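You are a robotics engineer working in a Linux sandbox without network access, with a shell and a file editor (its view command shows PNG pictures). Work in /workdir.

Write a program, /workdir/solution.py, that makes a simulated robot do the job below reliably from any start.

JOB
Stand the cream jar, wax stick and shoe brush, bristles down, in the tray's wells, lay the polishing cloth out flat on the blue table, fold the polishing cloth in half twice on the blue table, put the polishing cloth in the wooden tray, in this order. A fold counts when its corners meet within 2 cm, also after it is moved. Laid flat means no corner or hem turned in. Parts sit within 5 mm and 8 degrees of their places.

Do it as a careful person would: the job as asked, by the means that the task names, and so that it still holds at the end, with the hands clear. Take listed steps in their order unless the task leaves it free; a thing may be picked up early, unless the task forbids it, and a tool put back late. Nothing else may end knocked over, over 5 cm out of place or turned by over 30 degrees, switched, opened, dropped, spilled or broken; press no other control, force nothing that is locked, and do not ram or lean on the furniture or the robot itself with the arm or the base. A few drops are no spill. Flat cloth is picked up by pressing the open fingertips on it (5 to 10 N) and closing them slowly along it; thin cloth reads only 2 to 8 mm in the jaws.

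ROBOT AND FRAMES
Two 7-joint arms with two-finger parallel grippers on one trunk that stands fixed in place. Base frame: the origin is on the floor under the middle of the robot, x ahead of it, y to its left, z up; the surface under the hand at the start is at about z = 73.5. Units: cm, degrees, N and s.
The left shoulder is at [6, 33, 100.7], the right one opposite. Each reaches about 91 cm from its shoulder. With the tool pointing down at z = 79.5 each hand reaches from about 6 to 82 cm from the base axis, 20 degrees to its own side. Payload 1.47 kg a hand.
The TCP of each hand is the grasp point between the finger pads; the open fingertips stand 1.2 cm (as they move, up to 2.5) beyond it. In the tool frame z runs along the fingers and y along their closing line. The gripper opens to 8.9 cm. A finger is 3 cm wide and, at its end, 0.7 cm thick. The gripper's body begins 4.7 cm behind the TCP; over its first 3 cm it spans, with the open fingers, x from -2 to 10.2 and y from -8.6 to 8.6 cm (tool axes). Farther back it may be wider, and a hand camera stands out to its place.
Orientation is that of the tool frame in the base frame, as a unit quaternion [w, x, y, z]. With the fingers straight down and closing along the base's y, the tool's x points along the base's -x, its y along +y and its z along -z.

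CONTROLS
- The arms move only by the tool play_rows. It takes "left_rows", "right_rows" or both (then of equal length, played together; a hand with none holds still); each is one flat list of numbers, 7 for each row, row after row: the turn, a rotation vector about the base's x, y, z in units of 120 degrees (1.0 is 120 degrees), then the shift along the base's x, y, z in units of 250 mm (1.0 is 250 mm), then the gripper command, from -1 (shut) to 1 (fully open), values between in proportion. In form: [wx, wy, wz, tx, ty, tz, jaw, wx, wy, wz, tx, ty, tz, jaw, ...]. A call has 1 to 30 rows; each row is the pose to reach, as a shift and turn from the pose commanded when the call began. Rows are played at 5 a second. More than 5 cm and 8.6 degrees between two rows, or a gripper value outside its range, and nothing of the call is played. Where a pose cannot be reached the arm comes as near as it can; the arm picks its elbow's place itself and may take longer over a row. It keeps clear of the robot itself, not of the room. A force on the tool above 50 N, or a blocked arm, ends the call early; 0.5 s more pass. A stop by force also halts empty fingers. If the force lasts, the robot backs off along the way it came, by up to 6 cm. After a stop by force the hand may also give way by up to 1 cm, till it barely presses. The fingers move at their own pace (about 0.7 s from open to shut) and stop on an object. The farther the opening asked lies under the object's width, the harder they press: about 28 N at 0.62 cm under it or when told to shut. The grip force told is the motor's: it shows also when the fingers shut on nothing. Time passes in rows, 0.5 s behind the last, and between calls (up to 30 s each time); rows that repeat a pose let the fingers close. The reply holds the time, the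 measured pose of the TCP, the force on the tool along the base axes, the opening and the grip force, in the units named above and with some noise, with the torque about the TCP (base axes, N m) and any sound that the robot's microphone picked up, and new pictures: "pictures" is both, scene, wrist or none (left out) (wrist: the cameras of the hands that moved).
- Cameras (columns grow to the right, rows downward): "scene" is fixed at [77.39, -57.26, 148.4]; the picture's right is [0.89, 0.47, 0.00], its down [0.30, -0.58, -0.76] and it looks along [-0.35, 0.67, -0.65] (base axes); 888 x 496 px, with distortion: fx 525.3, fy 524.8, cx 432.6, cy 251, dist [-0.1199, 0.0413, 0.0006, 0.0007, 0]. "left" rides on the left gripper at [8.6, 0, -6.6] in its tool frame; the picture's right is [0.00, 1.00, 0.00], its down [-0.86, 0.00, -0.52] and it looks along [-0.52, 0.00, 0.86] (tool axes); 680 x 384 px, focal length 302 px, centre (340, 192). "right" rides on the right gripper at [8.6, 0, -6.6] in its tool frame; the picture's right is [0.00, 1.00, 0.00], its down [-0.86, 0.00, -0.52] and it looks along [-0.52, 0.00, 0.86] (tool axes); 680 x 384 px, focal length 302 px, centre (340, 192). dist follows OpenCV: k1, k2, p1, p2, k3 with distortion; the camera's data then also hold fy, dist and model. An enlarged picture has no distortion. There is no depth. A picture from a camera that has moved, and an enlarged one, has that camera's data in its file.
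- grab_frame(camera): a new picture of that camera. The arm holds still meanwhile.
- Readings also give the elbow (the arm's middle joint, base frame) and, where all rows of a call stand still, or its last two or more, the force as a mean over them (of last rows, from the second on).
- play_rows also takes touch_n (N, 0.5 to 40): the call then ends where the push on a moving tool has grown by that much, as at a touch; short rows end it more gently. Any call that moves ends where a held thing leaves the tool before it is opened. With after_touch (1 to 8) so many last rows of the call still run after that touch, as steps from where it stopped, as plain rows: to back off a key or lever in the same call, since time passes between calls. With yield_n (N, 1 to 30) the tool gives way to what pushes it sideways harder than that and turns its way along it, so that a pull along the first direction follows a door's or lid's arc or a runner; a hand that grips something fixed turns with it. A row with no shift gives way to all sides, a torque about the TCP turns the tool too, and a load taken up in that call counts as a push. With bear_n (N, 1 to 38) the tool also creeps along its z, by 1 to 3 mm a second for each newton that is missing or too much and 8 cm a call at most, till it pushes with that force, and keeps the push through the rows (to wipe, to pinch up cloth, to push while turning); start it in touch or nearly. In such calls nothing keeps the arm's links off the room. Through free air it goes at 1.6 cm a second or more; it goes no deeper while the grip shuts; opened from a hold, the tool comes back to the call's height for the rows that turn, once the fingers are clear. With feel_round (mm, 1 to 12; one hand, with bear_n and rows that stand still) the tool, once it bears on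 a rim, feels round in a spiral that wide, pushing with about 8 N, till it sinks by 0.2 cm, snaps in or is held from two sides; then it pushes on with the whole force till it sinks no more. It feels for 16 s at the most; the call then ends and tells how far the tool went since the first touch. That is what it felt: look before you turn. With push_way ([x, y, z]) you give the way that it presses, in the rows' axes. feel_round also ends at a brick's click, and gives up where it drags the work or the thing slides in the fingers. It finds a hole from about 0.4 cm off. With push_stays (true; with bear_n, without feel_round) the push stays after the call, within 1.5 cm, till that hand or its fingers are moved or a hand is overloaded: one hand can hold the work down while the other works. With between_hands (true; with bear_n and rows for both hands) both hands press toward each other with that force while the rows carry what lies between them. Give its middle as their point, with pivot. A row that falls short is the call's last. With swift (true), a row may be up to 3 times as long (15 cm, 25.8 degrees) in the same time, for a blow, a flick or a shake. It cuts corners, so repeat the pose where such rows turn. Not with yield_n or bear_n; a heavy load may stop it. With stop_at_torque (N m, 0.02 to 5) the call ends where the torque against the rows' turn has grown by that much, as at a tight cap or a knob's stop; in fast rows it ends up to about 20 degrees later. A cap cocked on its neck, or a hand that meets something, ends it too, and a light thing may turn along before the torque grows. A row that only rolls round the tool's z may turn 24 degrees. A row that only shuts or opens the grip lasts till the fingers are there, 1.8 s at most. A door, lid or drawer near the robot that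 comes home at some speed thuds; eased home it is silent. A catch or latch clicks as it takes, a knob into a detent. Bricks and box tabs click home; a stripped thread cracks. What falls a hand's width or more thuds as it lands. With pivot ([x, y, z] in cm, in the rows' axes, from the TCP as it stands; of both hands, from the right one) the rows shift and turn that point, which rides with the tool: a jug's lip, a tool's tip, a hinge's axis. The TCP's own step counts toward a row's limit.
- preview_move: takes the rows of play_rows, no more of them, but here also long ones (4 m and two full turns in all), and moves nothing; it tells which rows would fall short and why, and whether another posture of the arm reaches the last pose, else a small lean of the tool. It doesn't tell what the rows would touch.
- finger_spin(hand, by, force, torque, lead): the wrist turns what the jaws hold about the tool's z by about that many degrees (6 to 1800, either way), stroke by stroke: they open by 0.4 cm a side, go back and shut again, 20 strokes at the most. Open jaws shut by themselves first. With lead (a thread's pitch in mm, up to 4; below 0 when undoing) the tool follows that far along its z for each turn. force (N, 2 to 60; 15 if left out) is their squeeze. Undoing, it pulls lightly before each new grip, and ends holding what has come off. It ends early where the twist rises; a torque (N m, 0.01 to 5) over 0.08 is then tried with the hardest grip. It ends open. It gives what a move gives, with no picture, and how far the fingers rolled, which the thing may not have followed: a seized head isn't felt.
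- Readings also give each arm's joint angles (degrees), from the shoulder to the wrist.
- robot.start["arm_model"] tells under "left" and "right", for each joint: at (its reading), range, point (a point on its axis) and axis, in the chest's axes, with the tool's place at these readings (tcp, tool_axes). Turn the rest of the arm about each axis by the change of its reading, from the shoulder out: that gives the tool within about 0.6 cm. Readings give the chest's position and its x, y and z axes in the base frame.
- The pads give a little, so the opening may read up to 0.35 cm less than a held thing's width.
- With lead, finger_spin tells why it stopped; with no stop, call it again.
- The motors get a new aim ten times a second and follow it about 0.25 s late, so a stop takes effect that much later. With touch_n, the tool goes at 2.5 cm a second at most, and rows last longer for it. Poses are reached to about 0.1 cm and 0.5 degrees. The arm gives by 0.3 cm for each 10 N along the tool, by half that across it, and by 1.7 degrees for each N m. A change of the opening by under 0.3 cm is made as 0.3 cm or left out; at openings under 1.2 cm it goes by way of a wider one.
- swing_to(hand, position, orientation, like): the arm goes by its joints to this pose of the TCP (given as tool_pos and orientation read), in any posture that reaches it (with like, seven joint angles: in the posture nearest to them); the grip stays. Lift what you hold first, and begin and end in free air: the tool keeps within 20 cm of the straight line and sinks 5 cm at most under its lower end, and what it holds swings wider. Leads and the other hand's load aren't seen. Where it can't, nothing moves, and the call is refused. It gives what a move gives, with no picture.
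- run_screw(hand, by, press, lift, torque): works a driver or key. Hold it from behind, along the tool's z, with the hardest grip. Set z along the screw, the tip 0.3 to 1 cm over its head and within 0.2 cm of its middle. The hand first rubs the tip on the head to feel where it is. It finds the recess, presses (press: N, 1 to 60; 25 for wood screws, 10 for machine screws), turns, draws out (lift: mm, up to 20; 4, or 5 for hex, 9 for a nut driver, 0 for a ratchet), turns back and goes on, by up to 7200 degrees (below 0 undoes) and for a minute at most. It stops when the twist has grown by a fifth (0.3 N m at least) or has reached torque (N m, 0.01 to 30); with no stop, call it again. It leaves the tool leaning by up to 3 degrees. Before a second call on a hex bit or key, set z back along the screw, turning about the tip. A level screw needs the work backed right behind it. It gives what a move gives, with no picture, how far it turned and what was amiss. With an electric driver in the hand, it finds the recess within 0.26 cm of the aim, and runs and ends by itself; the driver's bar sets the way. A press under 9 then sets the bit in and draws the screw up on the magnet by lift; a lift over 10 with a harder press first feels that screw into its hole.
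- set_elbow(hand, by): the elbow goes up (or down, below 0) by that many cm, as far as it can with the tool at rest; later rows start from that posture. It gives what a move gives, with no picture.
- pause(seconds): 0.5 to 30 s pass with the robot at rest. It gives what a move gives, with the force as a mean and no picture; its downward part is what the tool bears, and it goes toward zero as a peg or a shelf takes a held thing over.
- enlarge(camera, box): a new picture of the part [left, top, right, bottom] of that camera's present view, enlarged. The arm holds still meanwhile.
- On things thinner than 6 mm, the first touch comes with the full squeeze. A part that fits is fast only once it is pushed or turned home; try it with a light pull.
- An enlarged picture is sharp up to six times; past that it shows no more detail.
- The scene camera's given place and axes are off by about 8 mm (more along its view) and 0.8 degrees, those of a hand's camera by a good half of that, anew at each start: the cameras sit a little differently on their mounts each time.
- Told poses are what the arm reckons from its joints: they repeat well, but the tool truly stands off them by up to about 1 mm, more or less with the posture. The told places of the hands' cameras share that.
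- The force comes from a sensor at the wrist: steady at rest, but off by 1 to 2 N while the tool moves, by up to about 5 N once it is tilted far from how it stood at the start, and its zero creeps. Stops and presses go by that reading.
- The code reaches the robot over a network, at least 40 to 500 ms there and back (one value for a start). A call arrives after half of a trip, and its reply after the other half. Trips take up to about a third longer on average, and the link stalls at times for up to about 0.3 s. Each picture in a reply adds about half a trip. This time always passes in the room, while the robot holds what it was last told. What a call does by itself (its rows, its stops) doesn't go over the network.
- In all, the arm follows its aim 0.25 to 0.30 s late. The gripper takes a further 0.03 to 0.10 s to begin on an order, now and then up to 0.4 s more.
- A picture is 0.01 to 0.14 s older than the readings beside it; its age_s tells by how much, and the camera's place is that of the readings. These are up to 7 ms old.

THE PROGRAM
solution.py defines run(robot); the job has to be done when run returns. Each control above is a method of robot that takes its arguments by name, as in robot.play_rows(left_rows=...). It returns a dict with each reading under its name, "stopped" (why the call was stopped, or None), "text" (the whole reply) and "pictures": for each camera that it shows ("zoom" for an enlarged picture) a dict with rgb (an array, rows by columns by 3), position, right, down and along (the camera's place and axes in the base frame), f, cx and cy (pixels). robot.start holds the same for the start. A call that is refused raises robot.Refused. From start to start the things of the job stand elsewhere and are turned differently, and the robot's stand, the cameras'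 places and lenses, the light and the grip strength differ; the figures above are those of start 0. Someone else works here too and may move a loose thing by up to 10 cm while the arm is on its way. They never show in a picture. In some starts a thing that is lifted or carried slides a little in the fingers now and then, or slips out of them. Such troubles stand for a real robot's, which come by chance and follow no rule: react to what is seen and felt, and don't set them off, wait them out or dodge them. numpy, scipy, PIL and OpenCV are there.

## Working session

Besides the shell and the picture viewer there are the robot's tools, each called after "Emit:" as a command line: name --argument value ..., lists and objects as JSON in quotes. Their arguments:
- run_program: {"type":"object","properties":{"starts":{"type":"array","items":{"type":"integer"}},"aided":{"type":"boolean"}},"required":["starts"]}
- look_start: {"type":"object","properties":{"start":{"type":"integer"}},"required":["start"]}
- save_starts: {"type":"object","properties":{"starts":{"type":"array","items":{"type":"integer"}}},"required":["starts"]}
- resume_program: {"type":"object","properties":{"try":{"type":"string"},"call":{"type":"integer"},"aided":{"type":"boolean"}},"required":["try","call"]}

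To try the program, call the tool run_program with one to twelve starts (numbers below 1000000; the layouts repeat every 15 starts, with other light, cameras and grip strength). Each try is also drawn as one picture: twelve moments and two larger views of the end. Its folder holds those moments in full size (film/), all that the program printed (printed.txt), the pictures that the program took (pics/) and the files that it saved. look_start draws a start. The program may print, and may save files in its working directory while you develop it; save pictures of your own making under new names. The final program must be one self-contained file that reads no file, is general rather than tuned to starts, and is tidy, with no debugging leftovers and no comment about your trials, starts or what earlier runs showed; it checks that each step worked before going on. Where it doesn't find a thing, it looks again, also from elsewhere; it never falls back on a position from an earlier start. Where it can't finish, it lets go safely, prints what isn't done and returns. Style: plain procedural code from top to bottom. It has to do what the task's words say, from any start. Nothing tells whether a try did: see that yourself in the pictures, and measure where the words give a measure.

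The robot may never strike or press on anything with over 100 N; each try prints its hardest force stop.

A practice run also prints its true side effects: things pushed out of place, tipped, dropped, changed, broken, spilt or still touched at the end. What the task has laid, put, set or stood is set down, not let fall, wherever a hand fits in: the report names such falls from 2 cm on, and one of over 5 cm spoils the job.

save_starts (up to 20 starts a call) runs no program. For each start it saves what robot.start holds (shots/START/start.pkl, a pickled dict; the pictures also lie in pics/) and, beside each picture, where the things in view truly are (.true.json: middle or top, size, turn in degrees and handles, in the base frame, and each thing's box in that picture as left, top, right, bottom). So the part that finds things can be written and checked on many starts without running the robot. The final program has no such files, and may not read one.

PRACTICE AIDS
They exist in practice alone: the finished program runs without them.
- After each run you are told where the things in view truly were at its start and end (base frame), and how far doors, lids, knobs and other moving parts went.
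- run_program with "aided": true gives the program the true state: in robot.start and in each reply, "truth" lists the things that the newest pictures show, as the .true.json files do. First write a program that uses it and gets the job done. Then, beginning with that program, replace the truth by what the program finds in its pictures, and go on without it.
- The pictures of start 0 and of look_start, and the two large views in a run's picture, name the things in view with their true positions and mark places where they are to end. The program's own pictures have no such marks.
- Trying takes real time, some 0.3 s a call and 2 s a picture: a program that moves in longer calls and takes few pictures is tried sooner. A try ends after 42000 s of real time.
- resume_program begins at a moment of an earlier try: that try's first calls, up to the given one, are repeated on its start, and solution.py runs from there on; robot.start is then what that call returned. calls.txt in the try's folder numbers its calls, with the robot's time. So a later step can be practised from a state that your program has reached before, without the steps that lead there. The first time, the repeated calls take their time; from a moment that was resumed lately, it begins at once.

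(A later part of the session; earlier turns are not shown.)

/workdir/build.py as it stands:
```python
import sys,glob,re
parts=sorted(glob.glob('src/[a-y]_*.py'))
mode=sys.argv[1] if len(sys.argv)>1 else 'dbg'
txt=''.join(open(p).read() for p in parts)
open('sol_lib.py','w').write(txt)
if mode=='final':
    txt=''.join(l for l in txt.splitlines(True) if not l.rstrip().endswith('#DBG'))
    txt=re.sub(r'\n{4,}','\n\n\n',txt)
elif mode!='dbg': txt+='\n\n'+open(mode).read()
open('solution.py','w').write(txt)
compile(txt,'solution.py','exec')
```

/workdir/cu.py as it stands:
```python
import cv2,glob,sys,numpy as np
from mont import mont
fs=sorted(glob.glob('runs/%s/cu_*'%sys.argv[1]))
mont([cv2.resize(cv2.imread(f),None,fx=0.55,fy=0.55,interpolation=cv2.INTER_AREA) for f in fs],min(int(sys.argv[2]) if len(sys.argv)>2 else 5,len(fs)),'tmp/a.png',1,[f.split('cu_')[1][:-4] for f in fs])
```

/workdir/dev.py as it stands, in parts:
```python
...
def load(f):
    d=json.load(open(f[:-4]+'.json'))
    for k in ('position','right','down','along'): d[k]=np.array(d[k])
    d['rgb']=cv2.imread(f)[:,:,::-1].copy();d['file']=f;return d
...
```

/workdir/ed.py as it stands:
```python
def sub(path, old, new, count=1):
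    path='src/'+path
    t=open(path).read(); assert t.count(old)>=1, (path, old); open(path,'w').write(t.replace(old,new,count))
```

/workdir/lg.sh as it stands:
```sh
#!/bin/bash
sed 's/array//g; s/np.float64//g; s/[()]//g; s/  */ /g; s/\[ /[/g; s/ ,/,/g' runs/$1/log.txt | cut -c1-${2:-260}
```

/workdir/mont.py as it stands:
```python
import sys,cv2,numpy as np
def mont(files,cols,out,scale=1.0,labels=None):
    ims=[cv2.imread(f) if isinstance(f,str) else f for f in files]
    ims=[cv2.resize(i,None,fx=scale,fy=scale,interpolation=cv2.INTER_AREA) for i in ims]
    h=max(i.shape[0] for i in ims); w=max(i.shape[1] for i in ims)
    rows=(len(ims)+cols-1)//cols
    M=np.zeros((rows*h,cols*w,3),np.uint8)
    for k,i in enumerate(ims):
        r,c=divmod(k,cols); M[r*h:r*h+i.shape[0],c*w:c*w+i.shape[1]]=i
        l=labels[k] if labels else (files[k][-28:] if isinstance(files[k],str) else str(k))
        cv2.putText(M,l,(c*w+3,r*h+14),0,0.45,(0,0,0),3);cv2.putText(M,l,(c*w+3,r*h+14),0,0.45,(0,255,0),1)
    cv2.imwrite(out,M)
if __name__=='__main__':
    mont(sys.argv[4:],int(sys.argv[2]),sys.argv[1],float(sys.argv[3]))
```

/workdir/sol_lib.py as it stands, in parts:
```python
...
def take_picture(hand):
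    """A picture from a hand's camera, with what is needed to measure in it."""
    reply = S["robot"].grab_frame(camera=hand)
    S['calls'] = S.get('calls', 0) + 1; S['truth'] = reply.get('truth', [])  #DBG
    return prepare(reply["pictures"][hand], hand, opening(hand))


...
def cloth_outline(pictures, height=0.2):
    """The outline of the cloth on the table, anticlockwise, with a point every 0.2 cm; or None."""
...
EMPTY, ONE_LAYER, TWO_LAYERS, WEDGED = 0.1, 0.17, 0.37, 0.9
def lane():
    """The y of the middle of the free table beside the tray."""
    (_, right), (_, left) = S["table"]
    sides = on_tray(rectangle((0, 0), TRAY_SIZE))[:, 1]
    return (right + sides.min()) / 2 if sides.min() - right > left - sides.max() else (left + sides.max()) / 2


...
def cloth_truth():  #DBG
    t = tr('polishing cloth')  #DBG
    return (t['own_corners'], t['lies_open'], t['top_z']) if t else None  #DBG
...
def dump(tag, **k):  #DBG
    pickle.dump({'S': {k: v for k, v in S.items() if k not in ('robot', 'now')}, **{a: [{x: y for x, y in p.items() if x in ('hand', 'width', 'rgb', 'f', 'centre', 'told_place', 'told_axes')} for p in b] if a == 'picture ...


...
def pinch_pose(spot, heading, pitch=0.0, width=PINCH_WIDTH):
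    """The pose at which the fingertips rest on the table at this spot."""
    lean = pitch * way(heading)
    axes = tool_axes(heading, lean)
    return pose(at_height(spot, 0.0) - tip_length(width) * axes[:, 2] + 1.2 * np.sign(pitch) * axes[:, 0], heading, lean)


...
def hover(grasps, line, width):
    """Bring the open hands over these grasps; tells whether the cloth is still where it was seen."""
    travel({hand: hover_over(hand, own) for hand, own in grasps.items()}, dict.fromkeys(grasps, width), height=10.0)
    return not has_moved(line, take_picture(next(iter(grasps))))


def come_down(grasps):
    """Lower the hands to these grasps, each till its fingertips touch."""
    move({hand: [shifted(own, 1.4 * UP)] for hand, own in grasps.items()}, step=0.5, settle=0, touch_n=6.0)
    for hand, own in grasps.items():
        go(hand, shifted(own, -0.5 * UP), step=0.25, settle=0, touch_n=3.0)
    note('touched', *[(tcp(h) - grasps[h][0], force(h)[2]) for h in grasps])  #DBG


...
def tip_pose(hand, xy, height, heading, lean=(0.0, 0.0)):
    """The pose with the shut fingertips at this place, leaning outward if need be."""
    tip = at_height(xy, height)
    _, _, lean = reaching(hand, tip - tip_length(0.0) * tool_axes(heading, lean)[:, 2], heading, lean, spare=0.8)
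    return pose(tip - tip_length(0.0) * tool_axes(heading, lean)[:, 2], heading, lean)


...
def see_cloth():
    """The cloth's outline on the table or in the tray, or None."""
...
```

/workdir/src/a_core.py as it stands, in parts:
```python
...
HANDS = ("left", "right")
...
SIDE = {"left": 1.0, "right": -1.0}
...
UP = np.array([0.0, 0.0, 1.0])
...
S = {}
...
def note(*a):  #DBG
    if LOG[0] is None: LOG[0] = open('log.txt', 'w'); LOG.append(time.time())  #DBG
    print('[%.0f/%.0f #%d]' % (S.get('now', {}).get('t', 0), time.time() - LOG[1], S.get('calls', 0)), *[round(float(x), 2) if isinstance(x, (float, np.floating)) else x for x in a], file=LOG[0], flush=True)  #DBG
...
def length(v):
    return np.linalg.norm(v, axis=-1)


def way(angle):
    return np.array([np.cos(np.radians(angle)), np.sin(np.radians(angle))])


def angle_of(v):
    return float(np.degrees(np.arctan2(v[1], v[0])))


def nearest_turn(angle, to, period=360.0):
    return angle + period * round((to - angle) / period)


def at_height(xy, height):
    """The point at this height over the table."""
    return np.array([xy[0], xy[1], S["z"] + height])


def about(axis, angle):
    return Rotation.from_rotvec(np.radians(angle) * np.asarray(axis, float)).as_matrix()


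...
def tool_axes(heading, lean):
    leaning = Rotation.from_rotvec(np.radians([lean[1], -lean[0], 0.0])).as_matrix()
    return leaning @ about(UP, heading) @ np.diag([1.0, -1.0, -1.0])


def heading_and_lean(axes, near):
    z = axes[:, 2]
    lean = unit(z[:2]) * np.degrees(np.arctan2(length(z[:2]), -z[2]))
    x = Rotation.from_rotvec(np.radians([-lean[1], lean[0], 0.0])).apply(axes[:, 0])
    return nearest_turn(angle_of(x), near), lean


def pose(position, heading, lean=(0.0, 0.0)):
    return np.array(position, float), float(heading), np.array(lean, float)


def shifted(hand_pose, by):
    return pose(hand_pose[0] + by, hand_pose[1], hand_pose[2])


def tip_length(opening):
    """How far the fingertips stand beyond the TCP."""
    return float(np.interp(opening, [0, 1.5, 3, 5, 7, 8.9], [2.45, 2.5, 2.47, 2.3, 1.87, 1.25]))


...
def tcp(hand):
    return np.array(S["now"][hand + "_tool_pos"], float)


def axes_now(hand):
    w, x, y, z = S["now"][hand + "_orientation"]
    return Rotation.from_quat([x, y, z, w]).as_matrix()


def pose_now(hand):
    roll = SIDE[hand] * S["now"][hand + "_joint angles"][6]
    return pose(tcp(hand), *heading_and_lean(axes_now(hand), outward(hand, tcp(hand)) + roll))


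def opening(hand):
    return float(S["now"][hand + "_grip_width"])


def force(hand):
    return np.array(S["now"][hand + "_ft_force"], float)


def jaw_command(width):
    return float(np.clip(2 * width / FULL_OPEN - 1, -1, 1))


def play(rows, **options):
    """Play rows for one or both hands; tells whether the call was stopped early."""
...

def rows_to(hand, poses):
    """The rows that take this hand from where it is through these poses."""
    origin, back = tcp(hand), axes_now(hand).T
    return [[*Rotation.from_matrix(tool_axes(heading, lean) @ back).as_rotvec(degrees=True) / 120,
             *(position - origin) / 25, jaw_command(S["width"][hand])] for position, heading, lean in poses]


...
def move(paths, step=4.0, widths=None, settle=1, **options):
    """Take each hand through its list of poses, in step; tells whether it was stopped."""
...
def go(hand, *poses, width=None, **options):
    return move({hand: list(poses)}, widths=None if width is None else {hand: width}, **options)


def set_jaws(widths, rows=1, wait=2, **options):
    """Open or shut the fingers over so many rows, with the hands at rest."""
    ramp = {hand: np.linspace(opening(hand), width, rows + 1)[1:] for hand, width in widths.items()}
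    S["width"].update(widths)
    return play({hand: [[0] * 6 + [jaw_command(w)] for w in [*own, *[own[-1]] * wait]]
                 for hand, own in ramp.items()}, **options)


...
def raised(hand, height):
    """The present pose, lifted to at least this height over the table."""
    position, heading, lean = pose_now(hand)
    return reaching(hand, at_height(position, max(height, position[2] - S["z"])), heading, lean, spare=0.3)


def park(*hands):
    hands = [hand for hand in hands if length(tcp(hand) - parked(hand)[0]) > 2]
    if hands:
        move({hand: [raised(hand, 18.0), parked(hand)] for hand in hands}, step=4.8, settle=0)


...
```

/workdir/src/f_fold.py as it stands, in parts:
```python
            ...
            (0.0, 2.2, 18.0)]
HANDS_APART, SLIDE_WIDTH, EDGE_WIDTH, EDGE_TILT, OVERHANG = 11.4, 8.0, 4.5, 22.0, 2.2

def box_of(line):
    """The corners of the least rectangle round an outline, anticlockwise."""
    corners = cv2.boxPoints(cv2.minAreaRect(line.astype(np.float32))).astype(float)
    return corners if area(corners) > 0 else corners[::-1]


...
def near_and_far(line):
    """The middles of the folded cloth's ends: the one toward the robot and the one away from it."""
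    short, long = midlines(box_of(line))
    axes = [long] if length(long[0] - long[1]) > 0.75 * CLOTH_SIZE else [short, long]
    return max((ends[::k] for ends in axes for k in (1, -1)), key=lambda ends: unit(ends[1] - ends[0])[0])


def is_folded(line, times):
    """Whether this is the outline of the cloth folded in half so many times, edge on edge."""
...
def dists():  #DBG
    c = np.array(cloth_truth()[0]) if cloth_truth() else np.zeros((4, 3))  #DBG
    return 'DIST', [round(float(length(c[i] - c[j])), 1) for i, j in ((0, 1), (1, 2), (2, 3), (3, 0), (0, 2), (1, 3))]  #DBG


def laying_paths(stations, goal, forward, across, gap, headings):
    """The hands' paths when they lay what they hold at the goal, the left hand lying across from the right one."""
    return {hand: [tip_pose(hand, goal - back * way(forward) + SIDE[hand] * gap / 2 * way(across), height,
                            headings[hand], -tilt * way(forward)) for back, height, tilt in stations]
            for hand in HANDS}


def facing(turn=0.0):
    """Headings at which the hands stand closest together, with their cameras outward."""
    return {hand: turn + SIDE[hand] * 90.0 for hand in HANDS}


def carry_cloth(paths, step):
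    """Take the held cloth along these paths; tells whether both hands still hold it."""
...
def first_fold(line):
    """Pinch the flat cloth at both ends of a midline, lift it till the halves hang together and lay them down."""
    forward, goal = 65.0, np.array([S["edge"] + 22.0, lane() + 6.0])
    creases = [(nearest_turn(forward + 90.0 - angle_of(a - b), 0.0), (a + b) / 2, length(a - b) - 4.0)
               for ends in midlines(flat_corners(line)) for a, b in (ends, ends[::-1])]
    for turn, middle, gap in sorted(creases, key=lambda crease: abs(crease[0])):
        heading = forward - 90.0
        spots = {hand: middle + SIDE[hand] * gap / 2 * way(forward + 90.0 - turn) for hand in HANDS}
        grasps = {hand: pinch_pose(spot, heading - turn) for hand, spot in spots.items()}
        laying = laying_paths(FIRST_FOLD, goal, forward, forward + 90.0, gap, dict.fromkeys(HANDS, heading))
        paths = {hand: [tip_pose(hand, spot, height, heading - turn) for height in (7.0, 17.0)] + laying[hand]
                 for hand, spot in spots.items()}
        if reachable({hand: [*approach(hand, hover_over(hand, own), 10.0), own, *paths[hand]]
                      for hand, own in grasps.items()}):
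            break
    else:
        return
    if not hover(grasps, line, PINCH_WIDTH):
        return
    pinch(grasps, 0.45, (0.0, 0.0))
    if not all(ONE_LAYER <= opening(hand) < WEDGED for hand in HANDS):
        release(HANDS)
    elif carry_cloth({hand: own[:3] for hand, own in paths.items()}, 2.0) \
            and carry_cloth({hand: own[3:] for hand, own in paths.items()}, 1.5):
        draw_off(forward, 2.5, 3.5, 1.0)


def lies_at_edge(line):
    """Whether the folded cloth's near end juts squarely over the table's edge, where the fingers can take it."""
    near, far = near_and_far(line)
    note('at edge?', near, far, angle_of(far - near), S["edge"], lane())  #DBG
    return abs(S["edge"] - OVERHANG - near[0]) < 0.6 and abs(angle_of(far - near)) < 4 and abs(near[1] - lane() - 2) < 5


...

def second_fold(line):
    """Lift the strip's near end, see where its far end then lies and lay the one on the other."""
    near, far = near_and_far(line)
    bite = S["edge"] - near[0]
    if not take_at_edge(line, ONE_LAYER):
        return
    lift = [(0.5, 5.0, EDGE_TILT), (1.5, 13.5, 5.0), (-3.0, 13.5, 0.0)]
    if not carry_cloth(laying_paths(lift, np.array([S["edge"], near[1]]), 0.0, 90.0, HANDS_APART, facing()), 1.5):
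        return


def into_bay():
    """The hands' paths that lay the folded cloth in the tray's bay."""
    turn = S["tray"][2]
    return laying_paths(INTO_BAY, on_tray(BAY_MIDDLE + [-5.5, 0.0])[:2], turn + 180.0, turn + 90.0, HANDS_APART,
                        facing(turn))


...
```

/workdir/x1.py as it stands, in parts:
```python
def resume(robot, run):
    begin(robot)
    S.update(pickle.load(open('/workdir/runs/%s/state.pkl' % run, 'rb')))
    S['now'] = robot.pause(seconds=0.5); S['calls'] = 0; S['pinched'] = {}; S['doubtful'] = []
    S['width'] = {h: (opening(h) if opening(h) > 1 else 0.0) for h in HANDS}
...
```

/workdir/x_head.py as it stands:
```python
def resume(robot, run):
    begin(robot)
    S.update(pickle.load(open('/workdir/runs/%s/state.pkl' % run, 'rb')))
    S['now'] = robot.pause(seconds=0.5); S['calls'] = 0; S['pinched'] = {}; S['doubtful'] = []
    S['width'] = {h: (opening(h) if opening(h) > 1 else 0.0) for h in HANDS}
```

```bash
cd /workdir; ./lg.sh 048_start5 230; python3 cu.py 048_start5 6
```

```text
[434/0 #3] LOOK [[62.1, -13.6, 73.7], [32.9, -14.1, 73.5], [32.3, -14.2, 73.6], [61.6, -14.3, 74.2]], 0.53, 74.9
[434/0 #3] near edge 34.01 92
[434/0 #3] at edge? [32.17 -6.8 ] [62.37 -7.24] -0.84 34.01 -10.9
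[434/0 #3] look [-12.2, -13.1, 51.6, 124.4, -14.6, 40.3, 49.9], [3.51, 28.2, 130.0] [18.4, -30.1, -3.7, 145.4, -15.9, 35.3, 25.4], [-3.48, -36.49, 128.7]
[439/3 #5] bare 0.0
[439/3 #5] hover [-48.9, -14.4, 105.1, 141.2, 11.4, 30.0, 137.7], [4.2, 23.21, 128.68] [9.7, -17.2, 33.8, 161.7, 6.3, 25.9, 127.6], [0.99, -30.9, 130.0]
[440/5 #6] !! right hand out of reach, approached as far as the arm can: row 4 row 4: the arm would meet the robot's body; short by 1.3 cm and 4.0 degrees
[441/5 #7] !! right hand out of reach, approached as far as the arm can: row 1 row 1: the arm would meet the robot's body; short by 1.4 cm and 4.0 degrees
[447/15 #10] touched [0.06, -0.08, 0.19], 1.0 [0.05, 0.01, 0.23], 1.1
[447/15 #10] A [-57.2, -32.7, 125.1, 147.1, 20.1, 5.7, 144.5], [-0.29, 15.18, 123.7] [-54.6, -25.9, 99.0, 167.7, -36.4, -11.6, 176.2], [2.41, -18.99, 126.71]
[450/23 #11] A 0 2.44, [0.2, 0.5, 1.5] 2.39, [-0.4, 0.5, 2.2]
[453/32 #12] A 1 1.25, [0.7, 0.1, 3.4] 1.2, [0.4, -0.2, 4.2]
[454/40 #13] A 2 0.28, [-1.9, -0.4, 6.8] 0.28, [-1.8, 1.4, 6.4]
[457/53 #14] snap A [[61.9, -13.4, 73.6], [34.8, -13.8, 77.8], [34.9, -14.0, 78.5], [61.2, -14.2, 74.1]], 0.47, 78.9 [35.03, -0.98, 78.93], 0.28 [34.92, -12.52, 78.99], 0.28
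[463/74 #17] snap released [[61.9, -13.4, 73.6], [33.1, -13.7, 73.6], [31.9, -14.0, 73.8], [61.2, -14.2, 74.1]], 0.51, 74.9 [32.74, -1.07, 78.39], 4.48 [32.81, -12.47, 78.53], 4.48
[465/75 #18] !! right hand out of reach, approached as far as the arm can: row 4 row 4: joint 7 at its end 1 is at the shoulder; short by 0.5 cm and 9.0 degrees
[466/76 #19] !! right hand out of reach, approached as far as the arm can: row 1 row 1: joint 3, 7 at its end 1 is at the shoulder; short by 0.3 cm and 4.0 degrees
[466/76 #20] !! right hand out of reach, approached as far as the arm can: row 1 row 1: joint 3, 7 at its end 1 is at the shoulder; short by 0.4 cm and 4.0 degrees
[467/77 #21] !! right hand out of reach, approached as far as the arm can: row 1 row 1: joint 3, 7 at its end 1 is at the shoulder; short by 0.4 cm and 4.0 degrees
[468/77 #22] !! right hand out of reach, approached as far as the arm can: row 1 row 1: joint 3, 7 at its end 1 is at the shoulder; short by 0.5 cm and 2.0 degrees
[469/78 #23] !! right hand out of reach, approached as far as the arm can: row 1 row 1: joint 3, 7 at its end 1 is at the shoulder; short by 0.9 cm and 4.0 degrees
[470/79 #24] !! right hand out of reach, approached as far as the arm can: row 1 row 1: joint 3, 7 at its end 1 is at the shoulder; short by 0.6 cm and 3.0 degrees
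[471/79 #25] !! right hand out of reach, approached as far as the arm can: row 1 row 1: joint 3, 7 at its end 1 is at the shoulder; short by 0.6 cm and 3.0 degrees
[474/85 #27] !! right hand out of reach, approached as far as the arm can: row 2 row 2: joint 3, 7 at its end 1 is at the shoulder; short by 0.4 cm and 1.0 degrees
[475/88 #28] !! right hand out of reach, approached as far as the arm can: row 1 row 1: joint 3, 7 at its end 1 is at the shoulder; short by 0.7 cm and 2.0 degrees
[476/90 #29] !! right hand out of reach, approached as far as the arm can: row 1 row 1: joint 3, 7 at its end 1 is at the shoulder; short by 0.4 cm and 1.0 degrees
[477/92 #30] !! right hand out of reach, approached as far as the arm can: row 1 row 1: joint 3, 7 at its end 1 is at the shoulder; short by 0.4 cm and 1.0 degrees
[477/92 #30] touched [0.07, -0.05, 0.22], 1.3 [0.32, -0.12, 3.09], 0.2
[477/92 #30] B [-59.7, -30.5, 125.3, 147.5, 8.7, 5.4, 153.1], [0.9, 15.69, 124.41] [-134.0, 4.4, 168.3, 163.0, -54.1, 12.6, 175.8], [8.81, -31.69, 130.31]
[479/96 #31] !! right hand out of reach, approached as far as the arm can: row 1 row 1: joint 3, 7 at its end 1 is at the shoulder; short by 0.2 cm and 8.0 degrees
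[479/97 #31] B 0 4.12, [0.3, 0.9, 1.3] 4.07, [0.1, -0.1, 0.2]
[481/102 #32] B 1 1.25, [0.9, 0.5, 2.7] 1.4, [0.3, 0.2, 0.2]
[483/111 #33] B 2 0.48, [-1.3, 0.4, 5.1] 0.0, [0., 0., -0.2]
[485/123 #34] snap B [[61.9, -13.4, 73.6], [32.6, -13.3, 74.7], [32.0, -13.5, 75.5], [61.2, -14.2, 74.1]], 0.48, 78.0 [34.94, -1.04, 79. ], 0.24 [35.04, -12.48, 81.99], 0.0
[491/139 #37] snap released [[61.9, -13.4, 73.6], [32.6, -13.4, 73.5], [31.8, -13.5, 73.7], [61.2, -14.2, 74.1]], 0.5, 75.1 [32.76, -1.05, 78.52], 4.56 [32.82, -12.48, 81.35], 4.56
[493/140 #38] !! right hand out of reach, approached as far as the arm can: row 4 row 4: joint 3, 7 at its end 1 is at the shoulder; short by 1.3 cm and 7.0 degrees
[494/140 #39] !! right hand out of reach, approached as far as the arm can: row 1 row 1: joint 3, 7 at its end 1 is at the shoulder; short by 1.4 cm and 8.0 degrees
[495/141 #40] !! right hand out of reach, approached as far as the arm can: row 1 row 1: joint 3, 7 at its end 1 is at the shoulder; short by 0.4 cm and 1.0 degrees
[496/142 #41] !! right hand out of reach, approached as far as the arm can: row 1 row 1: joint 3, 7 at its end 1 is at the shoulder; short by 0.8 cm and 3.0 degrees
[496/142 #42] !! right hand out of reach, approached as far as the arm can: row 1 row 1: joint 3, 7 at its end 1 is at the shoulder; short by 0.6 cm and 2.0 degrees
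[497/143 #43] !! right hand out of reach, approached as far as the arm can: row 1 row 1: joint 3, 7 at its end 1 is at the shoulder; short by 0.6 cm and 2.0 degrees
[501/150 #45] !! right hand out of reach, approached as far as the arm can: row 2 row 2: joint 3, 7 at its end 1 is at the shoulder; short by 0.4 cm and 1.0 degrees
[502/152 #46] !! right hand out of reach, approached as far as the arm can: row 1 row 1: joint 3, 7 at its end 1 is at the shoulder; short by 0.7 cm and 1.0 degrees
[503/154 #47] !! right hand out of reach, approached as far as the arm can: row 1 row 1: joint 3, 7 at its end 1 is at the shoulder; short by 0.4 cm and 1.0 degrees
[504/156 #48] !! right hand out of reach, approached as far as the arm can: row 1 row 1: joint 3, 7 at its end 1 is at the shoulder; short by 0.4 cm and 1.0 degrees
[504/156 #48] touched [0.02, -0.1, 0.2 ], 2.2 [0.43, -0.23, 3.65], 0.2
[504/156 #48] C [-58.3, -30.6, 124.6, 147.7, 7.8, 6.0, 154.3], [0.52, 15.81, 124.41] [-139.9, 6.5, 174.8, 164.1, -53.9, 13.0, 176.5], [7.72, -32.19, 130.4]
[505/160 #49] !! right hand out of reach, approached as far as the arm can: row 1 row 1: joint 3, 7 at its end 1 is at the shoulder; short by 0.4 cm and 7.0 degrees
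[505/161 #49] C 0 4.07, [-0.1, 0.4, 2.5] 4.05, [0.2, 0.1, 0.1]
[507/165 #50] !! right hand out of reach, approached as far as the arm can: row 1 row 1: joint 3, 7 at its end 1 is at the shoulder; short by 0.7 cm and 3.0 degrees
[507/166 #50] C 1 1.81, [0.6, 0.1, 3.3] 1.83, [0.2, -0.1, -0.1]
```

View /workdir/tmp/a.png

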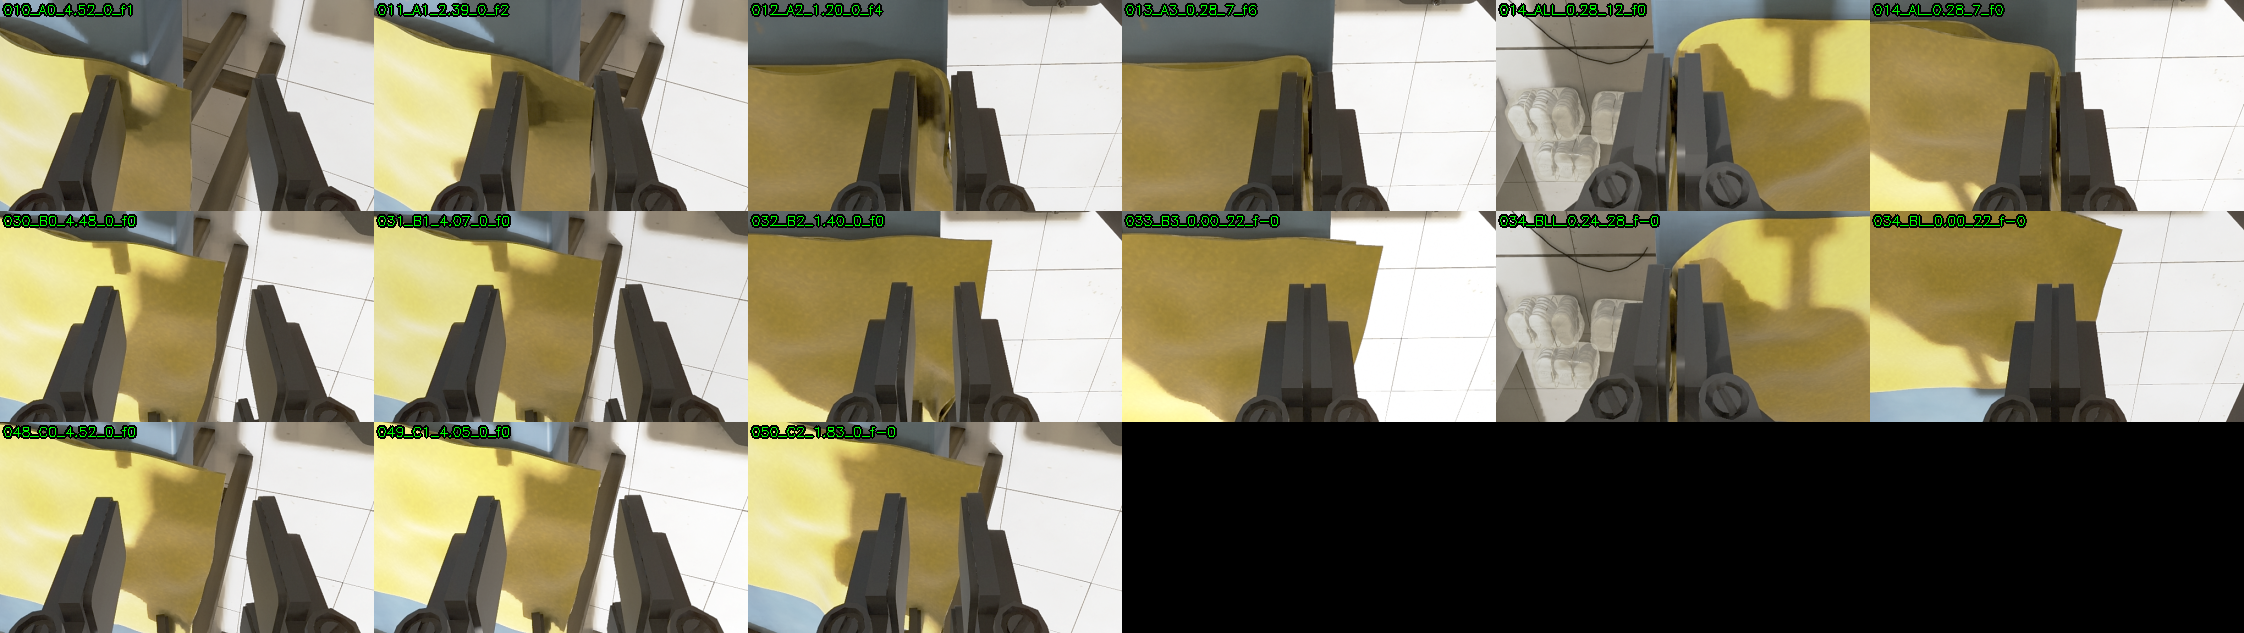

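```bash
cd /workdir && python3 - <<'E'
import pickle,numpy as np
d=pickle.load(open('shots/5/start.pkl','rb'))
for h in ('left','right'):
    m=d['arm_model'][h]
    print(h, type(m))
    for k,v in (m.items() if isinstance(m,dict) else enumerate(m)):
        if isinstance(v,list) and isinstance(v[0],dict):
            for j in v: print('  ',j)
        else: print(' ',k,v)
E
ls t_*.py; grep -l "arm_model" *.py
```

```text
left <class 'dict'>
  at [36.54, -23.06, -15.06, 118.24, -5.87, 84.17, -156.75]
  range [[-175.0, 175.0], [-116.0, 118.0], [-175.0, 175.0], [-3.0, 181.0], [-175.0, 175.0], [-95.0, 178.0], [-175.0, 175.0]]
  point [[6.0, 33.0, 0.0], [6.0, 33.0, 0.0], [-3.22, 39.83, 26.96], [1.34, 38.15, 28.94], [33.68, 25.13, 33.12], [33.68, 25.13, 33.12], [40.66, 22.13, 23.41]]
  axis [[0.0, 0.0, -1.0], [0.5954, 0.8034, 0.0], [0.3147, -0.2332, -0.9201], [0.3829, 0.9182, -0.1018], [-0.9141, 0.3925, 0.1021], [0.3945, 0.9189, 0.0], [0.0006, -0.0002, 1.0]]
  slides [False, False, False, False, False, False, False]
  tcp [40.65, 22.14, 8.43]
  tool_axes [[-1.0, -0.0003, 0.0006], [-0.0003, 1.0, 0.0002], [-0.0006, 0.0002, -1.0]]
right <class 'dict'>
  at [83.32, -18.42, -50.13, 116.84, -14.49, 75.65, -141.63]
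  range [[-175.0, 175.0], [-116.0, 118.0], [-175.0, 175.0], [-3.0, 181.0], [-175.0, 175.0], [-95.0, 178.0], [-175.0, 175.0]]
  point [[6.0, -33.0, 0.0], [6.0, -33.0, 0.0], [4.92, -42.2, 27.8], [9.3, -39.49, 28.86], [37.98, -19.28, 27.65], [37.98, -19.28, 27.65], [43.95, -14.56, 17.95]]
  axis [[0.0, 0.0, 1.0], [-0.9932, 0.1163, 0.0], [-0.0368, -0.3139, 0.9488], [-0.5519, 0.7978, 0.2426], [0.7599, 0.601, -0.2476], [-0.6203, 0.7844, 0.0002], [0.0001, 0.0003, -1.0]]
  slides [False, False, False, False, False, False, False]
  tcp [43.95, -14.56, 2.97]
  tool_axes [[-1.0, 0.0006, -0.0001], [0.0006, 1.0, 0.0003], [0.0001, 0.0003, -1.0]]
t_b8.py
t_br.py
t_cal.py
t_ch.py
t_cl.py
t_col.py
t_d.py
t_e.py
t_edge.py
t_f.py
t_g.py
t_h.py
t_i.py
t_it.py
t_it2.py
t_j.py
t_jar.py
t_ov.py
t_p.py
t_plan.py
t_r.py
t_s.py
t_x.py
```

```bash
cd /workdir && python3 - <<'E'
from ed import sub
t=open('src/f_fold.py').read()
a=t.index('def lies_at_edge'); b=t.index('def into_bay')
t=t[:a]+'''def edge_place():
    """Where the strip's near end has to jut over the table's edge: as far between the arms as the tray allows."""
    return np.array([S["edge"] - OVERHANG, np.clip(-3.0, lane() - 10.0, lane() + 10.0)])


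def lies_at_edge(line):
    near, far = near_and_far(line)
    note('at edge?', near, far, angle_of(far - near), S["edge"], lane())  #DBG
    return (np.abs(near - edge_place()) < [0.55, 1.5]).all() and abs(angle_of(far - near)) < 3.5


def slide_to_edge(line):
    """Press the fingertips on the middle of the strip, and turn and slide it to the table's near edge."""
    near, far = near_and_far(line)
    press = pinch_pose((near + far) / 2, angle_of(far - near), width=SLIDE_WIDTH)
    park("left")
    if hover({"right": press}, line, SLIDE_WIDTH):
        come_down({"right": press})
        height, goal = tcp("right")[2] - S["z"] - 0.2, edge_place() + [length(far - near) / 2, 0.0]
        go("right", pose(at_height(press[0], height), press[1]), pose(at_height(goal, height), 0.0), step=0.5, settle=2)
        note('slid', force("right"))  #DBG
        go("right", raised("right", 8.0), step=1.0, settle=0)


def edge_pose(hand, spot, height, pitch, tilt, width):
    """The pose with the inner fingertip at this spot and, by the tilt, the outer one lower down.

    The pitch leans the hands along the edge, which keeps a wrist from coming too near its shoulder.
    """
    axes = about((0, 1, 0), -tilt) @ tool_axes(SIDE[hand] * 90.0, (0.0, -pitch))
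    tip = at_height(spot, height + 1.2 * abs(way(pitch)[1])) - SIDE[hand] * width / 2 * axes[:, 1]
    return pose(tip - tip_length(width) * axes[:, 2], *heading_and_lean(axes, SIDE[hand] * 90.0))


def roll_jaws(spots, heights, pitch, stages):
    """Take the jaws through these stages of tilt and opening, with the inner fingertips at rest."""
    steps = np.vstack([np.linspace(a, b, 6)[1:] for a, b in zip(stages, stages[1:])] + [stages[-1]] * 2)
    S["width"].update(dict.fromkeys(HANDS, stages[-1][1]))
    play({hand: rows_to(hand, [edge_pose(hand, spots[hand], heights[hand], pitch, *step) for step in steps], steps[:, 1])
          for hand in HANDS})


def take_at_edge(line, pitch):
    """Pin the strip inside the table's edge and roll its jutting end up into the jaws; tells whether they hold it."""
    near, _ = near_and_far(line)
    spots = {hand: np.array([S["edge"] + INSIDE_EDGE, near[1] + SIDE[hand] * HANDS_APART / 2]) for hand in HANDS}
    if not hover({hand: edge_pose(hand, spots[hand], -2.0, pitch, 0.0, EDGE_WIDTH) for hand in HANDS}, line, EDGE_WIDTH):
        return False
    grasps = {hand: edge_pose(hand, spots[hand], 0.0, pitch, EDGE_TILT, EDGE_WIDTH) for hand in HANDS}
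    come_down(grasps)
    note('arms', *[(S['now'][h + '_joint angles'], S['now'][h + '_elbow']) for h in HANDS])  #DBG
    heights = {hand: tcp(hand)[2] - grasps[hand][0][2] for hand in HANDS}
    if max(heights.values()) < 1.0:
        roll_jaws(spots, heights, pitch, [(EDGE_TILT, EDGE_WIDTH), (EDGE_TILT, spots["left"][0] - near[0] - 0.6),
                                          (0.0, INSIDE_EDGE + 0.3), (0.0, 0.0)])
        note('closed', *[(opening(h), force(h)) for h in grasps])  #DBG
        move({hand: [shifted(pose_now(hand), 1.5 * UP)] for hand in HANDS}, step=0.5, settle=2)
        note('lifted', *[(opening(h), force(h)) for h in grasps])  #DBG
        if all(ONE_LAYER <= opening(hand) < TWO_LAYERS for hand in HANDS):
            return True
        roll_jaws(spots, heights, pitch, [(0.0, 0.0), (0.0, 0.0), (0.0, EDGE_WIDTH)])
    move({hand: [pose(at_height(tcp(hand), 9.0), SIDE[hand] * 90.0)] for hand in HANDS}, step=1.0, settle=0)
    return False


def far_end():
    """The middle of the held strip's far end and the way in which it points, or None."""
    pictures = [take_picture(hand) for hand in HANDS]
    line = cloth_outline(pictures, 0.3)
    dump('far', pictures=pictures, line=line, truth=cloth_truth())  #DBG
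    if line is None or line[:, 0].max() < tcp("left")[0] + 10.0:
        return None
    corners = box_of(line[line[:, 0] > tcp("left")[0] + 5.0])
    ends = corners[np.argsort(corners[:, 0])[2:]]
    note('far end', ends.ravel(), cloth_truth())  #DBG
    return ends.mean(0), nearest_turn(angle_of(ends[0] - ends[1]) + 90.0, 0.0, 180.0)


def end_paths(stations, goal, forward, pitch):
    paths = laying_paths(stations, goal, forward, forward + 90.0, HANDS_APART, facing(forward))
    return {hand: [edge_pose(hand, own[0], 0.0, pitch, 0.0, 0.0) for own in poses] for hand, poses in paths.items()}


def second_fold(line):
    """Lift the strip's near end, see where its far end then lies and lay the one on the other."""


'''+t[b:]
t=t.replace('EDGE_TILT, OVERHANG = 11.4, 8.0, 4.5, 22.0, 2.2','EDGE_TILT, OVERHANG, INSIDE_EDGE = 11.4, 8.0, 4.5, 19.0, 2.0, 1.0')
a=t.index('def end_paths'); b=t.index('def second_fold')
t=t[:a]+t[b:]
t=t.replace('''def laying_paths(stations, goal, forward, across, gap, headings):''','''def laying_paths(stations, goal, forward, gap, headings, lean=(0.0, 0.0)):''')
t=t.replace('''    return {hand: [tip_pose(hand, goal - back * way(forward) + SIDE[hand] * gap / 2 * way(across), height,
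                            headings[hand], -tilt * way(forward)) for back, height, tilt in stations]
''','''    across = way(forward + 90.0) * np.sign(way(forward)[0])
    return {hand: [tip_pose(hand, goal - back * way(forward) + SIDE[hand] * gap / 2 * across, height,
                            headings[hand], lean - tilt * way(forward)) for back, height, tilt in stations]
''')
t=t.replace('goal, forward, forward + 90.0, gap, dict','goal, forward, gap, dict')
t=t.replace('''turn + 180.0, turn + 90.0, HANDS_APART,
                        facing(turn))''','''turn + 180.0, HANDS_APART, facing(turn))''')
open('src/f_fold.py','w').write(t)
sub('a_core.py','''def rows_to(hand, poses):
    """The rows that take this hand from where it is through these poses."""
    origin, back = tcp(hand), axes_now(hand).T
    return [[*Rotation.from_matrix(tool_axes(heading, lean) @ back).as_rotvec(degrees=True) / 120,
             *(position - origin) / 25, jaw_command(S["width"][hand])] for position, heading, lean in poses]
''','''def rows_to(hand, poses, widths=None):
    """The rows that take this hand from where it is through these poses and openings."""
    origin, back = tcp(hand), axes_now(hand).T
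    widths = [S["width"][hand]] * len(poses) if widths is None else widths
    return [[*Rotation.from_matrix(tool_axes(heading, lean) @ back).as_rotvec(degrees=True) / 120,
             *(position - origin) / 25, jaw_command(width)] for (position, heading, lean), width in zip(poses, widths)]
''')
E
cat > xl3.py <<'E'
def edgeshot(hand, tag):
    c = np.array([339.5, 191.5]) + np.array([0, 302 * np.tan(np.arctan2(7.0, 8.4) - np.radians(31)) * 1.0])
    r = S['robot'].enlarge(camera=hand, box=[int(c[0]-170), int(c[1]-60), int(c[0]+170), int(c[1]+130)])
    im = (255 * (r['pictures']['zoom']['rgb'][:, :, ::-1] / 255.) ** 0.6).astype(np.uint8)
    cv2.imwrite('cu_%03d_%s.png' % (S['calls'], '%s_%.2f_%.0f_f%.0f' % (tag, opening(hand), S['now'][hand + '_grip_force'], force(hand)[2])), im)

def to_edge():
    for _ in range(3):
        line = see_cloth(); note(dists())
        if lies_at_edge(line): break
        slide_to_edge(line)
    return line

def sweep(tips, forward, ahead=4.5, height=1.1):
    set_jaws(dict.fromkeys(HANDS, 2.5), wait=1); edgeshot('right', 'open')
    move(laying_paths([(-ahead, height, 0.0)], tips, forward, HANDS_APART, facing(forward)), step=0.6, settle=0); edgeshot('right', 'swept')
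    move(laying_paths([(-ahead, 7.0, 0.0)], tips, forward, HANDS_APART, facing(forward)), step=2.0, settle=0)
    move(laying_paths([(-ahead, 12.0, 0.0)], tips, forward, HANDS_APART + 10, facing(forward)), step=3.0, settle=0)

def variants(line, pitch, V):
    near, far = near_and_far(line); bite = S["edge"] + INSIDE_EDGE - near[0]; note('bite', bite)
    if not take_at_edge(line, pitch): return
    edgeshot('right', 'l'); lean = np.array([0.0, -pitch])
    lift = [(-0.5, 5.0, 0.0), (0.0, 12.5, 0.0), (-4.5, 12.5, 0.0)]
    for i, v in enumerate(V):
        if i: carry_cloth(laying_paths(V[i-1][::-1], goal, turn, HANDS_APART, facing(turn), lean), 2.0)
        carry_cloth(laying_paths(lift[min(i, 1):], np.array([S["edge"], near[1]]), 0.0, HANDS_APART, facing(), lean), 1.5)
        F, turn = far_end(); goal = F - bite * way(turn); note('goal', goal, turn)
        P = laying_paths(v, goal, turn, HANDS_APART, facing(turn), lean)
        carry_cloth({h: p[:3] for h, p in P.items()}, 1.5); edgeshot('right', 'm%d' % i)
        carry_cloth({h: p[3:] for h, p in P.items()}, 1.0); edgeshot('right', 'e%d' % i)
    note('arms', *[(S['now'][h + '_joint angles'], S['now'][h + '_elbow']) for h in HANDS])
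    sweep(goal, turn)
    line = see_cloth(); is_folded(line, 2)
E
cat x_head.py xl3.py - > x1.py <<'E'
def run(robot):
    resume(robot, '020_start5')
    line = to_edge()
    V = [[(12.0, 12.5, 0.0), (8.0, 9.0, 12.0), (4.0, 5.4, 22.0), (1.2, 2.7, 22.0), (0.0, 1.4, 22.0)],
         [(12.0, 12.5, 0.0), (7.5, 11.6, 15.0), (3.3, 8.2, 22.0), (0.7, 4.2, 22.0), (0.0, 1.4, 22.0)],
         [(12.0, 12.5, 0.0), (8.0, 10.5, 12.0), (4.0, 7.0, 22.0), (1.2, 3.4, 22.0), (0.0, 1.4, 22.0)]]
    variants(line, 0.0, V)
E
python3 build.py x1.py
```

```text
(no output)
```

Emit:
resume_program --try "038_start5" --call 200 --aided true

```text
start 5: the program ran to its end; ended at 507 s after 67 calls; force stops 0; side effects: none; picture: runs/049_start5/film.png
truly, at the start (base frame, cm): shoe brush middle [73.2, 22.4, 75.2], turned 158.0 degrees; cream jar middle [67.4, 2.7, 75.5], turned -8.0 degrees; wax stick middle [73.4, 12.5, 76.4], turned -149.0 degrees; polishing cloth middle [78.1, -8.3, 75.5], its own corners [[72.6, 1.1, 73.6], [76.4, -8.7, 73.6], [87.0, -17.2, 69.8], [72.0, -7.4, 73.6]], 24% lying open; blue table top [59.0, 0.5, 73.5], turned 0.0 degrees; wooden tray top [48.5, 20.0, 74.1], turned -90.0 degrees; ninth strap end middle [58.6, -38.8, 82.3], turned to 125.0 degrees (shut 0.0, open 125.0); small punch middle [39.8, 40.0, 76.5], turned -90.0 degrees; small punch middle [44.2, 40.0, 76.5], turned -90.0 degrees; small punch middle [35.4, 40.0, 76.5], turned -90.0 degrees; first strap end middle [62.2, -38.3, 82.2], turned to 125.0 degrees (shut 0.0, open 125.0); medium punch middle [48.6, 40.0, 76.5], turned -90.0 degrees; wooden tray middle [52.0, 20.0, 74.8], turned -90.0 degrees; medium punch middle [37.6, 44.0, 76.5], turned -90.0 degrees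; large punch middle [42.0, 44.0, 76.5], turned -90.0 degrees; medium punch middle [46.4, 44.0, 76.5], turned -90.0 degrees
truly, at the end (base frame, cm): shoe brush middle [61.8, 24.6, 75.8], turned 90.0 degrees; cream jar middle [61.8, 16.9, 76.1], turned -98.0 degrees; wax stick middle [61.8, 12.2, 77.0], turned 121.0 degrees; polishing cloth middle [48.0, -3.3, 74.0], its own corners [[55.6, -9.5, 73.6], [54.0, -10.2, 74.3], [55.7, -10.2, 73.9], [55.0, -9.9, 73.8]], 26% lying open; blue table top [59.0, 0.5, 73.5], turned 0.0 degrees; wooden tray top [48.5, 20.0, 74.1], turned -90.0 degrees; ninth strap end middle [58.6, -38.8, 82.3], turned to 125.0 degrees (shut 0.0, open 125.0); first strap end middle [62.2, -38.3, 82.2], turned to 125.0 degrees (shut 0.0, open 125.0); second strap end middle [64.5, -38.3, 82.2], turned to 125.0 degrees (shut 0.0, open 125.0); eighth strap end middle [58.6, -45.2, 82.3], turned to 125.0 degrees (shut 0.0, open 125.0); third strap end middle [67.0, -38.7, 82.2], turned to 125.0 degrees (shut 0.0, open 125.0); seventh strap end middle [62.9, -45.6, 82.2], turned to 125.0 degrees (shut 0.0, open 125.0); moulded upper middle [61.2, -42.1, 78.1], turned 0.0 degrees; fourth strap end middle [68.9, -41.2, 82.2], turned to 125.0 degrees (shut 0.0, open 125.0); wooden tray middle [52.0, 20.0, 74.8], turned -90.0 degrees; sixth strap end middle [65.4, -45.2, 82.2], turned to 125.0 degrees (shut 0.0, open 125.0)
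truly, parts that move: ninth strap end turns from 0 (shut) to 125 (open) degrees: 125 at the start, 125 to 125 on the way, 125 at the end; first strap end turns from 0 (shut) to 125 (open) degrees: 125 at the start, 125 to 125 on the way, 125 at the end; eighth strap end turns from 0 (shut) to 125 (open) degrees: 125 at the start, 125 to 125 on the way, 125 at the end; second strap end turns from 0 (shut) to 125 (open) degrees: 125 at the start, 125 to 125 on the way, 125 at the end; third strap end turns from 0 (shut) to 125 (open) degrees: 125 at the start, 125 to 125 on the way, 125 at the end; seventh strap end turns from 0 (shut) to 125 (open) degrees: 125 at the start, 125 to 125 on the way, 125 at the end; fourth strap end turns from 0 (shut) to 125 (open) degrees: 125 at the start, 125 to 125 on the way, 125 at the end; sixth strap end turns from 0 (shut) to 125 (open) degrees: 125 at the start, 125 to 125 on the way, 125 at the end
```

```bash
cd /workdir && ./lg.sh 049_start5 230; python3 cu.py 049_start5 5
```

```text
[409/0 #3] LOOK [[64.3, -22.7, 73.6], [37.4, -10.7, 73.6], [36.8, -10.6, 73.8], [63.5, -23.1, 74.1]], 0.52, 74.9
[409/0 #3] near edge 34.05 111
[409/0 #3] 'DIST', [29.5, 0.6, 29.5, 1.0, 30.0, 28.9]
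[409/0 #3] at edge? [39.67 -3.94] [67.13 -16.95] -25.35 34.05 -10.9
[416/4 #6] bare 0.0
[421/11 #8] touched [0.04, 0.03, 0.29], 1.0
[426/30 #9] slid [1. -1.4 4.2]
[432/37 #13] LOOK [[62.3, -9.8, 73.7], [33.2, -10.4, 73.5], [32.6, -10.5, 73.7], [61.8, -10.5, 74.2]], 0.5, 74.9
[432/37 #13] near edge 34.09 91
[432/37 #13] 'DIST', [29.1, 0.6, 29.2, 1.0, 29.7, 28.6]
[432/37 #13] at edge? [32.23 -3.02] [62.41 -3.18] -0.31 34.09 -10.9
[432/37 #13] bite 2.86
[437/41 #15] bare 0.0
[447/53 #18] touched [0.04, -0.03, 0.17], 1.0 [0.07, 0.03, 0.2 ], 2.7
[447/53 #18] arms [111.3, 20.2, -54.0, 152.4, -6.3, 5.6, 156.6], [5.2, 19.3, 127.11] [-58.8, -18.7, 116.4, 161.8, 15.7, -0.4, 134.4], [4.0, -20.59, 127.69]
[451/72 #19] closed 0.28, [-1.2, 0., 4.8] 0.28, [-1.4, 0.1, 8.9]
[453/81 #20] lifted 0.28, [0.4, 0., 0.2] 0.28, [0.2, 0.5, 0.1]
[457/103 #21] snap carried [[55.3, -9.7, 73.6], [38.6, -10.4, 86.5], [38.6, -10.6, 88.0], [54.6, -10.4, 74.1]], 0.32, 88.5 [38.6, 2.67, 88.39], 0.28 [38.64, -8.74, 88.49], 0.28
[457/103 #21] 'DIST', [21.1, 1.5, 21.2, 1.1, 22.1, 20.2]
[457/107 #23] far end [55.32 -10.72 56.12 4.14] [[55.3, -9.7, 73.6], [38.6, -10.4, 86.5], [38.6, -10.6, 88.0], [54.6, -10.4, 74.1]], 0.32, 88.5
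[457/107 #23] goal [52.86 -3.14] -3.07
[460/126 #24] snap carried [[55.3, -9.7, 73.6], [48.6, -10.2, 79.2], [49.2, -10.5, 80.6], [54.6, -10.4, 74.1]], 0.28, 81.0 [50.04, 2.75, 81.13], 0.24 [49.43, -8.66, 81.06], 0.28
[460/126 #24] 'DIST', [8.7, 1.6, 8.5, 1.1, 9.3, 7.9]
[463/143 #25] snap carried [[55.6, -9.7, 73.6], [52.6, -10.5, 75.4], [53.2, -10.7, 76.8], [55.1, -10.3, 74.2]], 0.26, 77.1 [54.03, 2.51, 77.18], 0.24 [53.48, -8.88, 77.2 ], 0.28
[463/143 #25] 'DIST', [3.6, 1.5, 3.2, 1.0, 4.1, 2.8]
[467/163 #26] snap carried [[55.6, -9.7, 73.6], [40.4, -9.8, 86.5], [40.4, -10.0, 88.1], [55.1, -10.3, 74.1]], 0.29, 88.5 [41.24, 3.21, 88.4 ], 0.24 [40.56, -8.2, 88.49], 0.28
[467/163 #26] 'DIST', [19.9, 1.6, 20.3, 0.9, 21.0, 19.2]
[470/177 #27] snap carried [[55.7, -9.5, 73.6], [38.6, -10.4, 86.4], [38.6, -10.6, 88.0], [55.2, -10.2, 74.1]], 0.31, 88.4 [38.6, 2.62, 88.44], 0.24 [38.62, -8.73, 88.44], 0.28
[470/177 #27] 'DIST', [21.4, 1.6, 21.7, 1.0, 22.4, 20.7]
[470/180 #29] far end [55.69 4.45 55.86 -10.47] [[55.7, -9.5, 73.6], [38.6, -10.4, 86.4], [38.6, -10.6, 88.0], [55.2, -10.2, 74.1]], 0.31, 88.4
[470/180 #29] goal [52.91 -3.04] 0.64
[474/195 #30] snap carried [[55.8, -9.5, 73.6], [49.8, -10.4, 82.1], [50.4, -10.6, 83.5], [55.2, -10.2, 74.1]], 0.26, 83.8 [50.49, 2.67, 83.99], 0.24 [50.56, -8.73, 83.87], 0.28
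[474/195 #30] 'DIST', [10.4, 1.5, 10.6, 1.0, 11.3, 9.7]
[477/210 #31] snap carried [[55.3, -9.6, 73.6], [53.1, -10.4, 75.4], [53.7, -10.6, 76.8], [54.6, -10.0, 73.9]], 0.26, 77.2 [53.67, 2.66, 77.16], 0.24 [53.89, -8.77, 77.2 ], 0.28
[477/210 #31] 'DIST', [3.0, 1.5, 3.1, 0.9, 3.7, 2.2]
[481/230 #32] snap carried [[55.4, -9.6, 73.6], [41.0, -10.5, 86.4], [41.0, -10.7, 88.0], [54.8, -10.0, 73.9]], 0.29, 88.4 [40.9, 2.55, 88.39], 0.24 [41., -8.88, 88.37], 0.28
[481/230 #32] 'DIST', [19.3, 1.6, 19.7, 0.8, 20.4, 18.6]
[484/243 #33] snap carried [[55.4, -9.5, 73.7], [38.5, -10.3, 86.5], [38.6, -10.5, 88.1], [54.9, -10.0, 73.9]], 0.3, 88.5 [38.64, 2.67, 88.44], 0.24 [38.58, -8.7, 88.54], 0.28
[484/243 #33] 'DIST', [21.2, 1.6, 21.6, 0.7, 22.1, 20.7]
[484/246 #35] far end [55.1 4.77 55.54 -10.26] [[55.4, -9.5, 73.7], [38.5, -10.3, 86.5], [38.6, -10.5, 88.1], [54.9, -10.0, 73.9]], 0.3, 88.5
[484/246 #35] goal [52.46 -2.83] 1.66
[488/262 #36] snap carried [[55.4, -9.5, 73.7], [48.8, -10.3, 80.8], [49.4, -10.5, 82.2], [54.9, -10.0, 73.9]], 0.27, 82.6 [49.17, 2.74, 82.7 ], 0.24 [49.51, -8.62, 82.62], 0.28
[488/262 #36] 'DIST', [9.7, 1.5, 10.0, 0.7, 10.5, 9.2]
[491/281 #37] snap carried [[55.6, -9.5, 73.6], [52.8, -10.2, 75.5], [53.4, -10.3, 76.9], [55.1, -9.9, 73.9]], 0.26, 77.2 [53.25, 2.95, 77.19], 0.24 [53.54, -8.51, 77.24], 0.28
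[491/281 #37] 'DIST', [3.5, 1.5, 3.5, 0.7, 4.0, 2.8]
[491/282 #37] arms [48.7, 50.5, -29.7, 79.9, 33.0, 78.1, 102.4], [24.8, 15.53, 115.79] [-123.5, -53.4, 134.0, 85.0, 41.4, 81.9, 88.9], [23.39, -13.7, 115.19]
[502/299 #42] unwind left [86.0, -9.5, -40.7, 121.8, -37.7, 48.4, 65.7] [-11.4, -10.4, 26.4, 124.5, -6.4, 35.1, 20.0]
[504/300 #42] unwind right [-22.4, -36.3, 34.1, 144.9, 22.7, 36.7, -2.9] [44.9, -10.2, -27.2, 123.6, -21.7, 37.5, 30.9]
[506/302 #44] LOOK [[55.6, -9.5, 73.6], [54.0, -10.2, 74.3], [55.7, -10.2, 73.9], [55.0, -9.9, 73.8]], 0.26, 75.6
[506/302 #44] near edge 34.04 129
[506/303 #44] folded? 2 15.32 15.66 226.68 'DIST', [1.9, 1.7, 0.8, 0.7, 0.8, 1.2]
```

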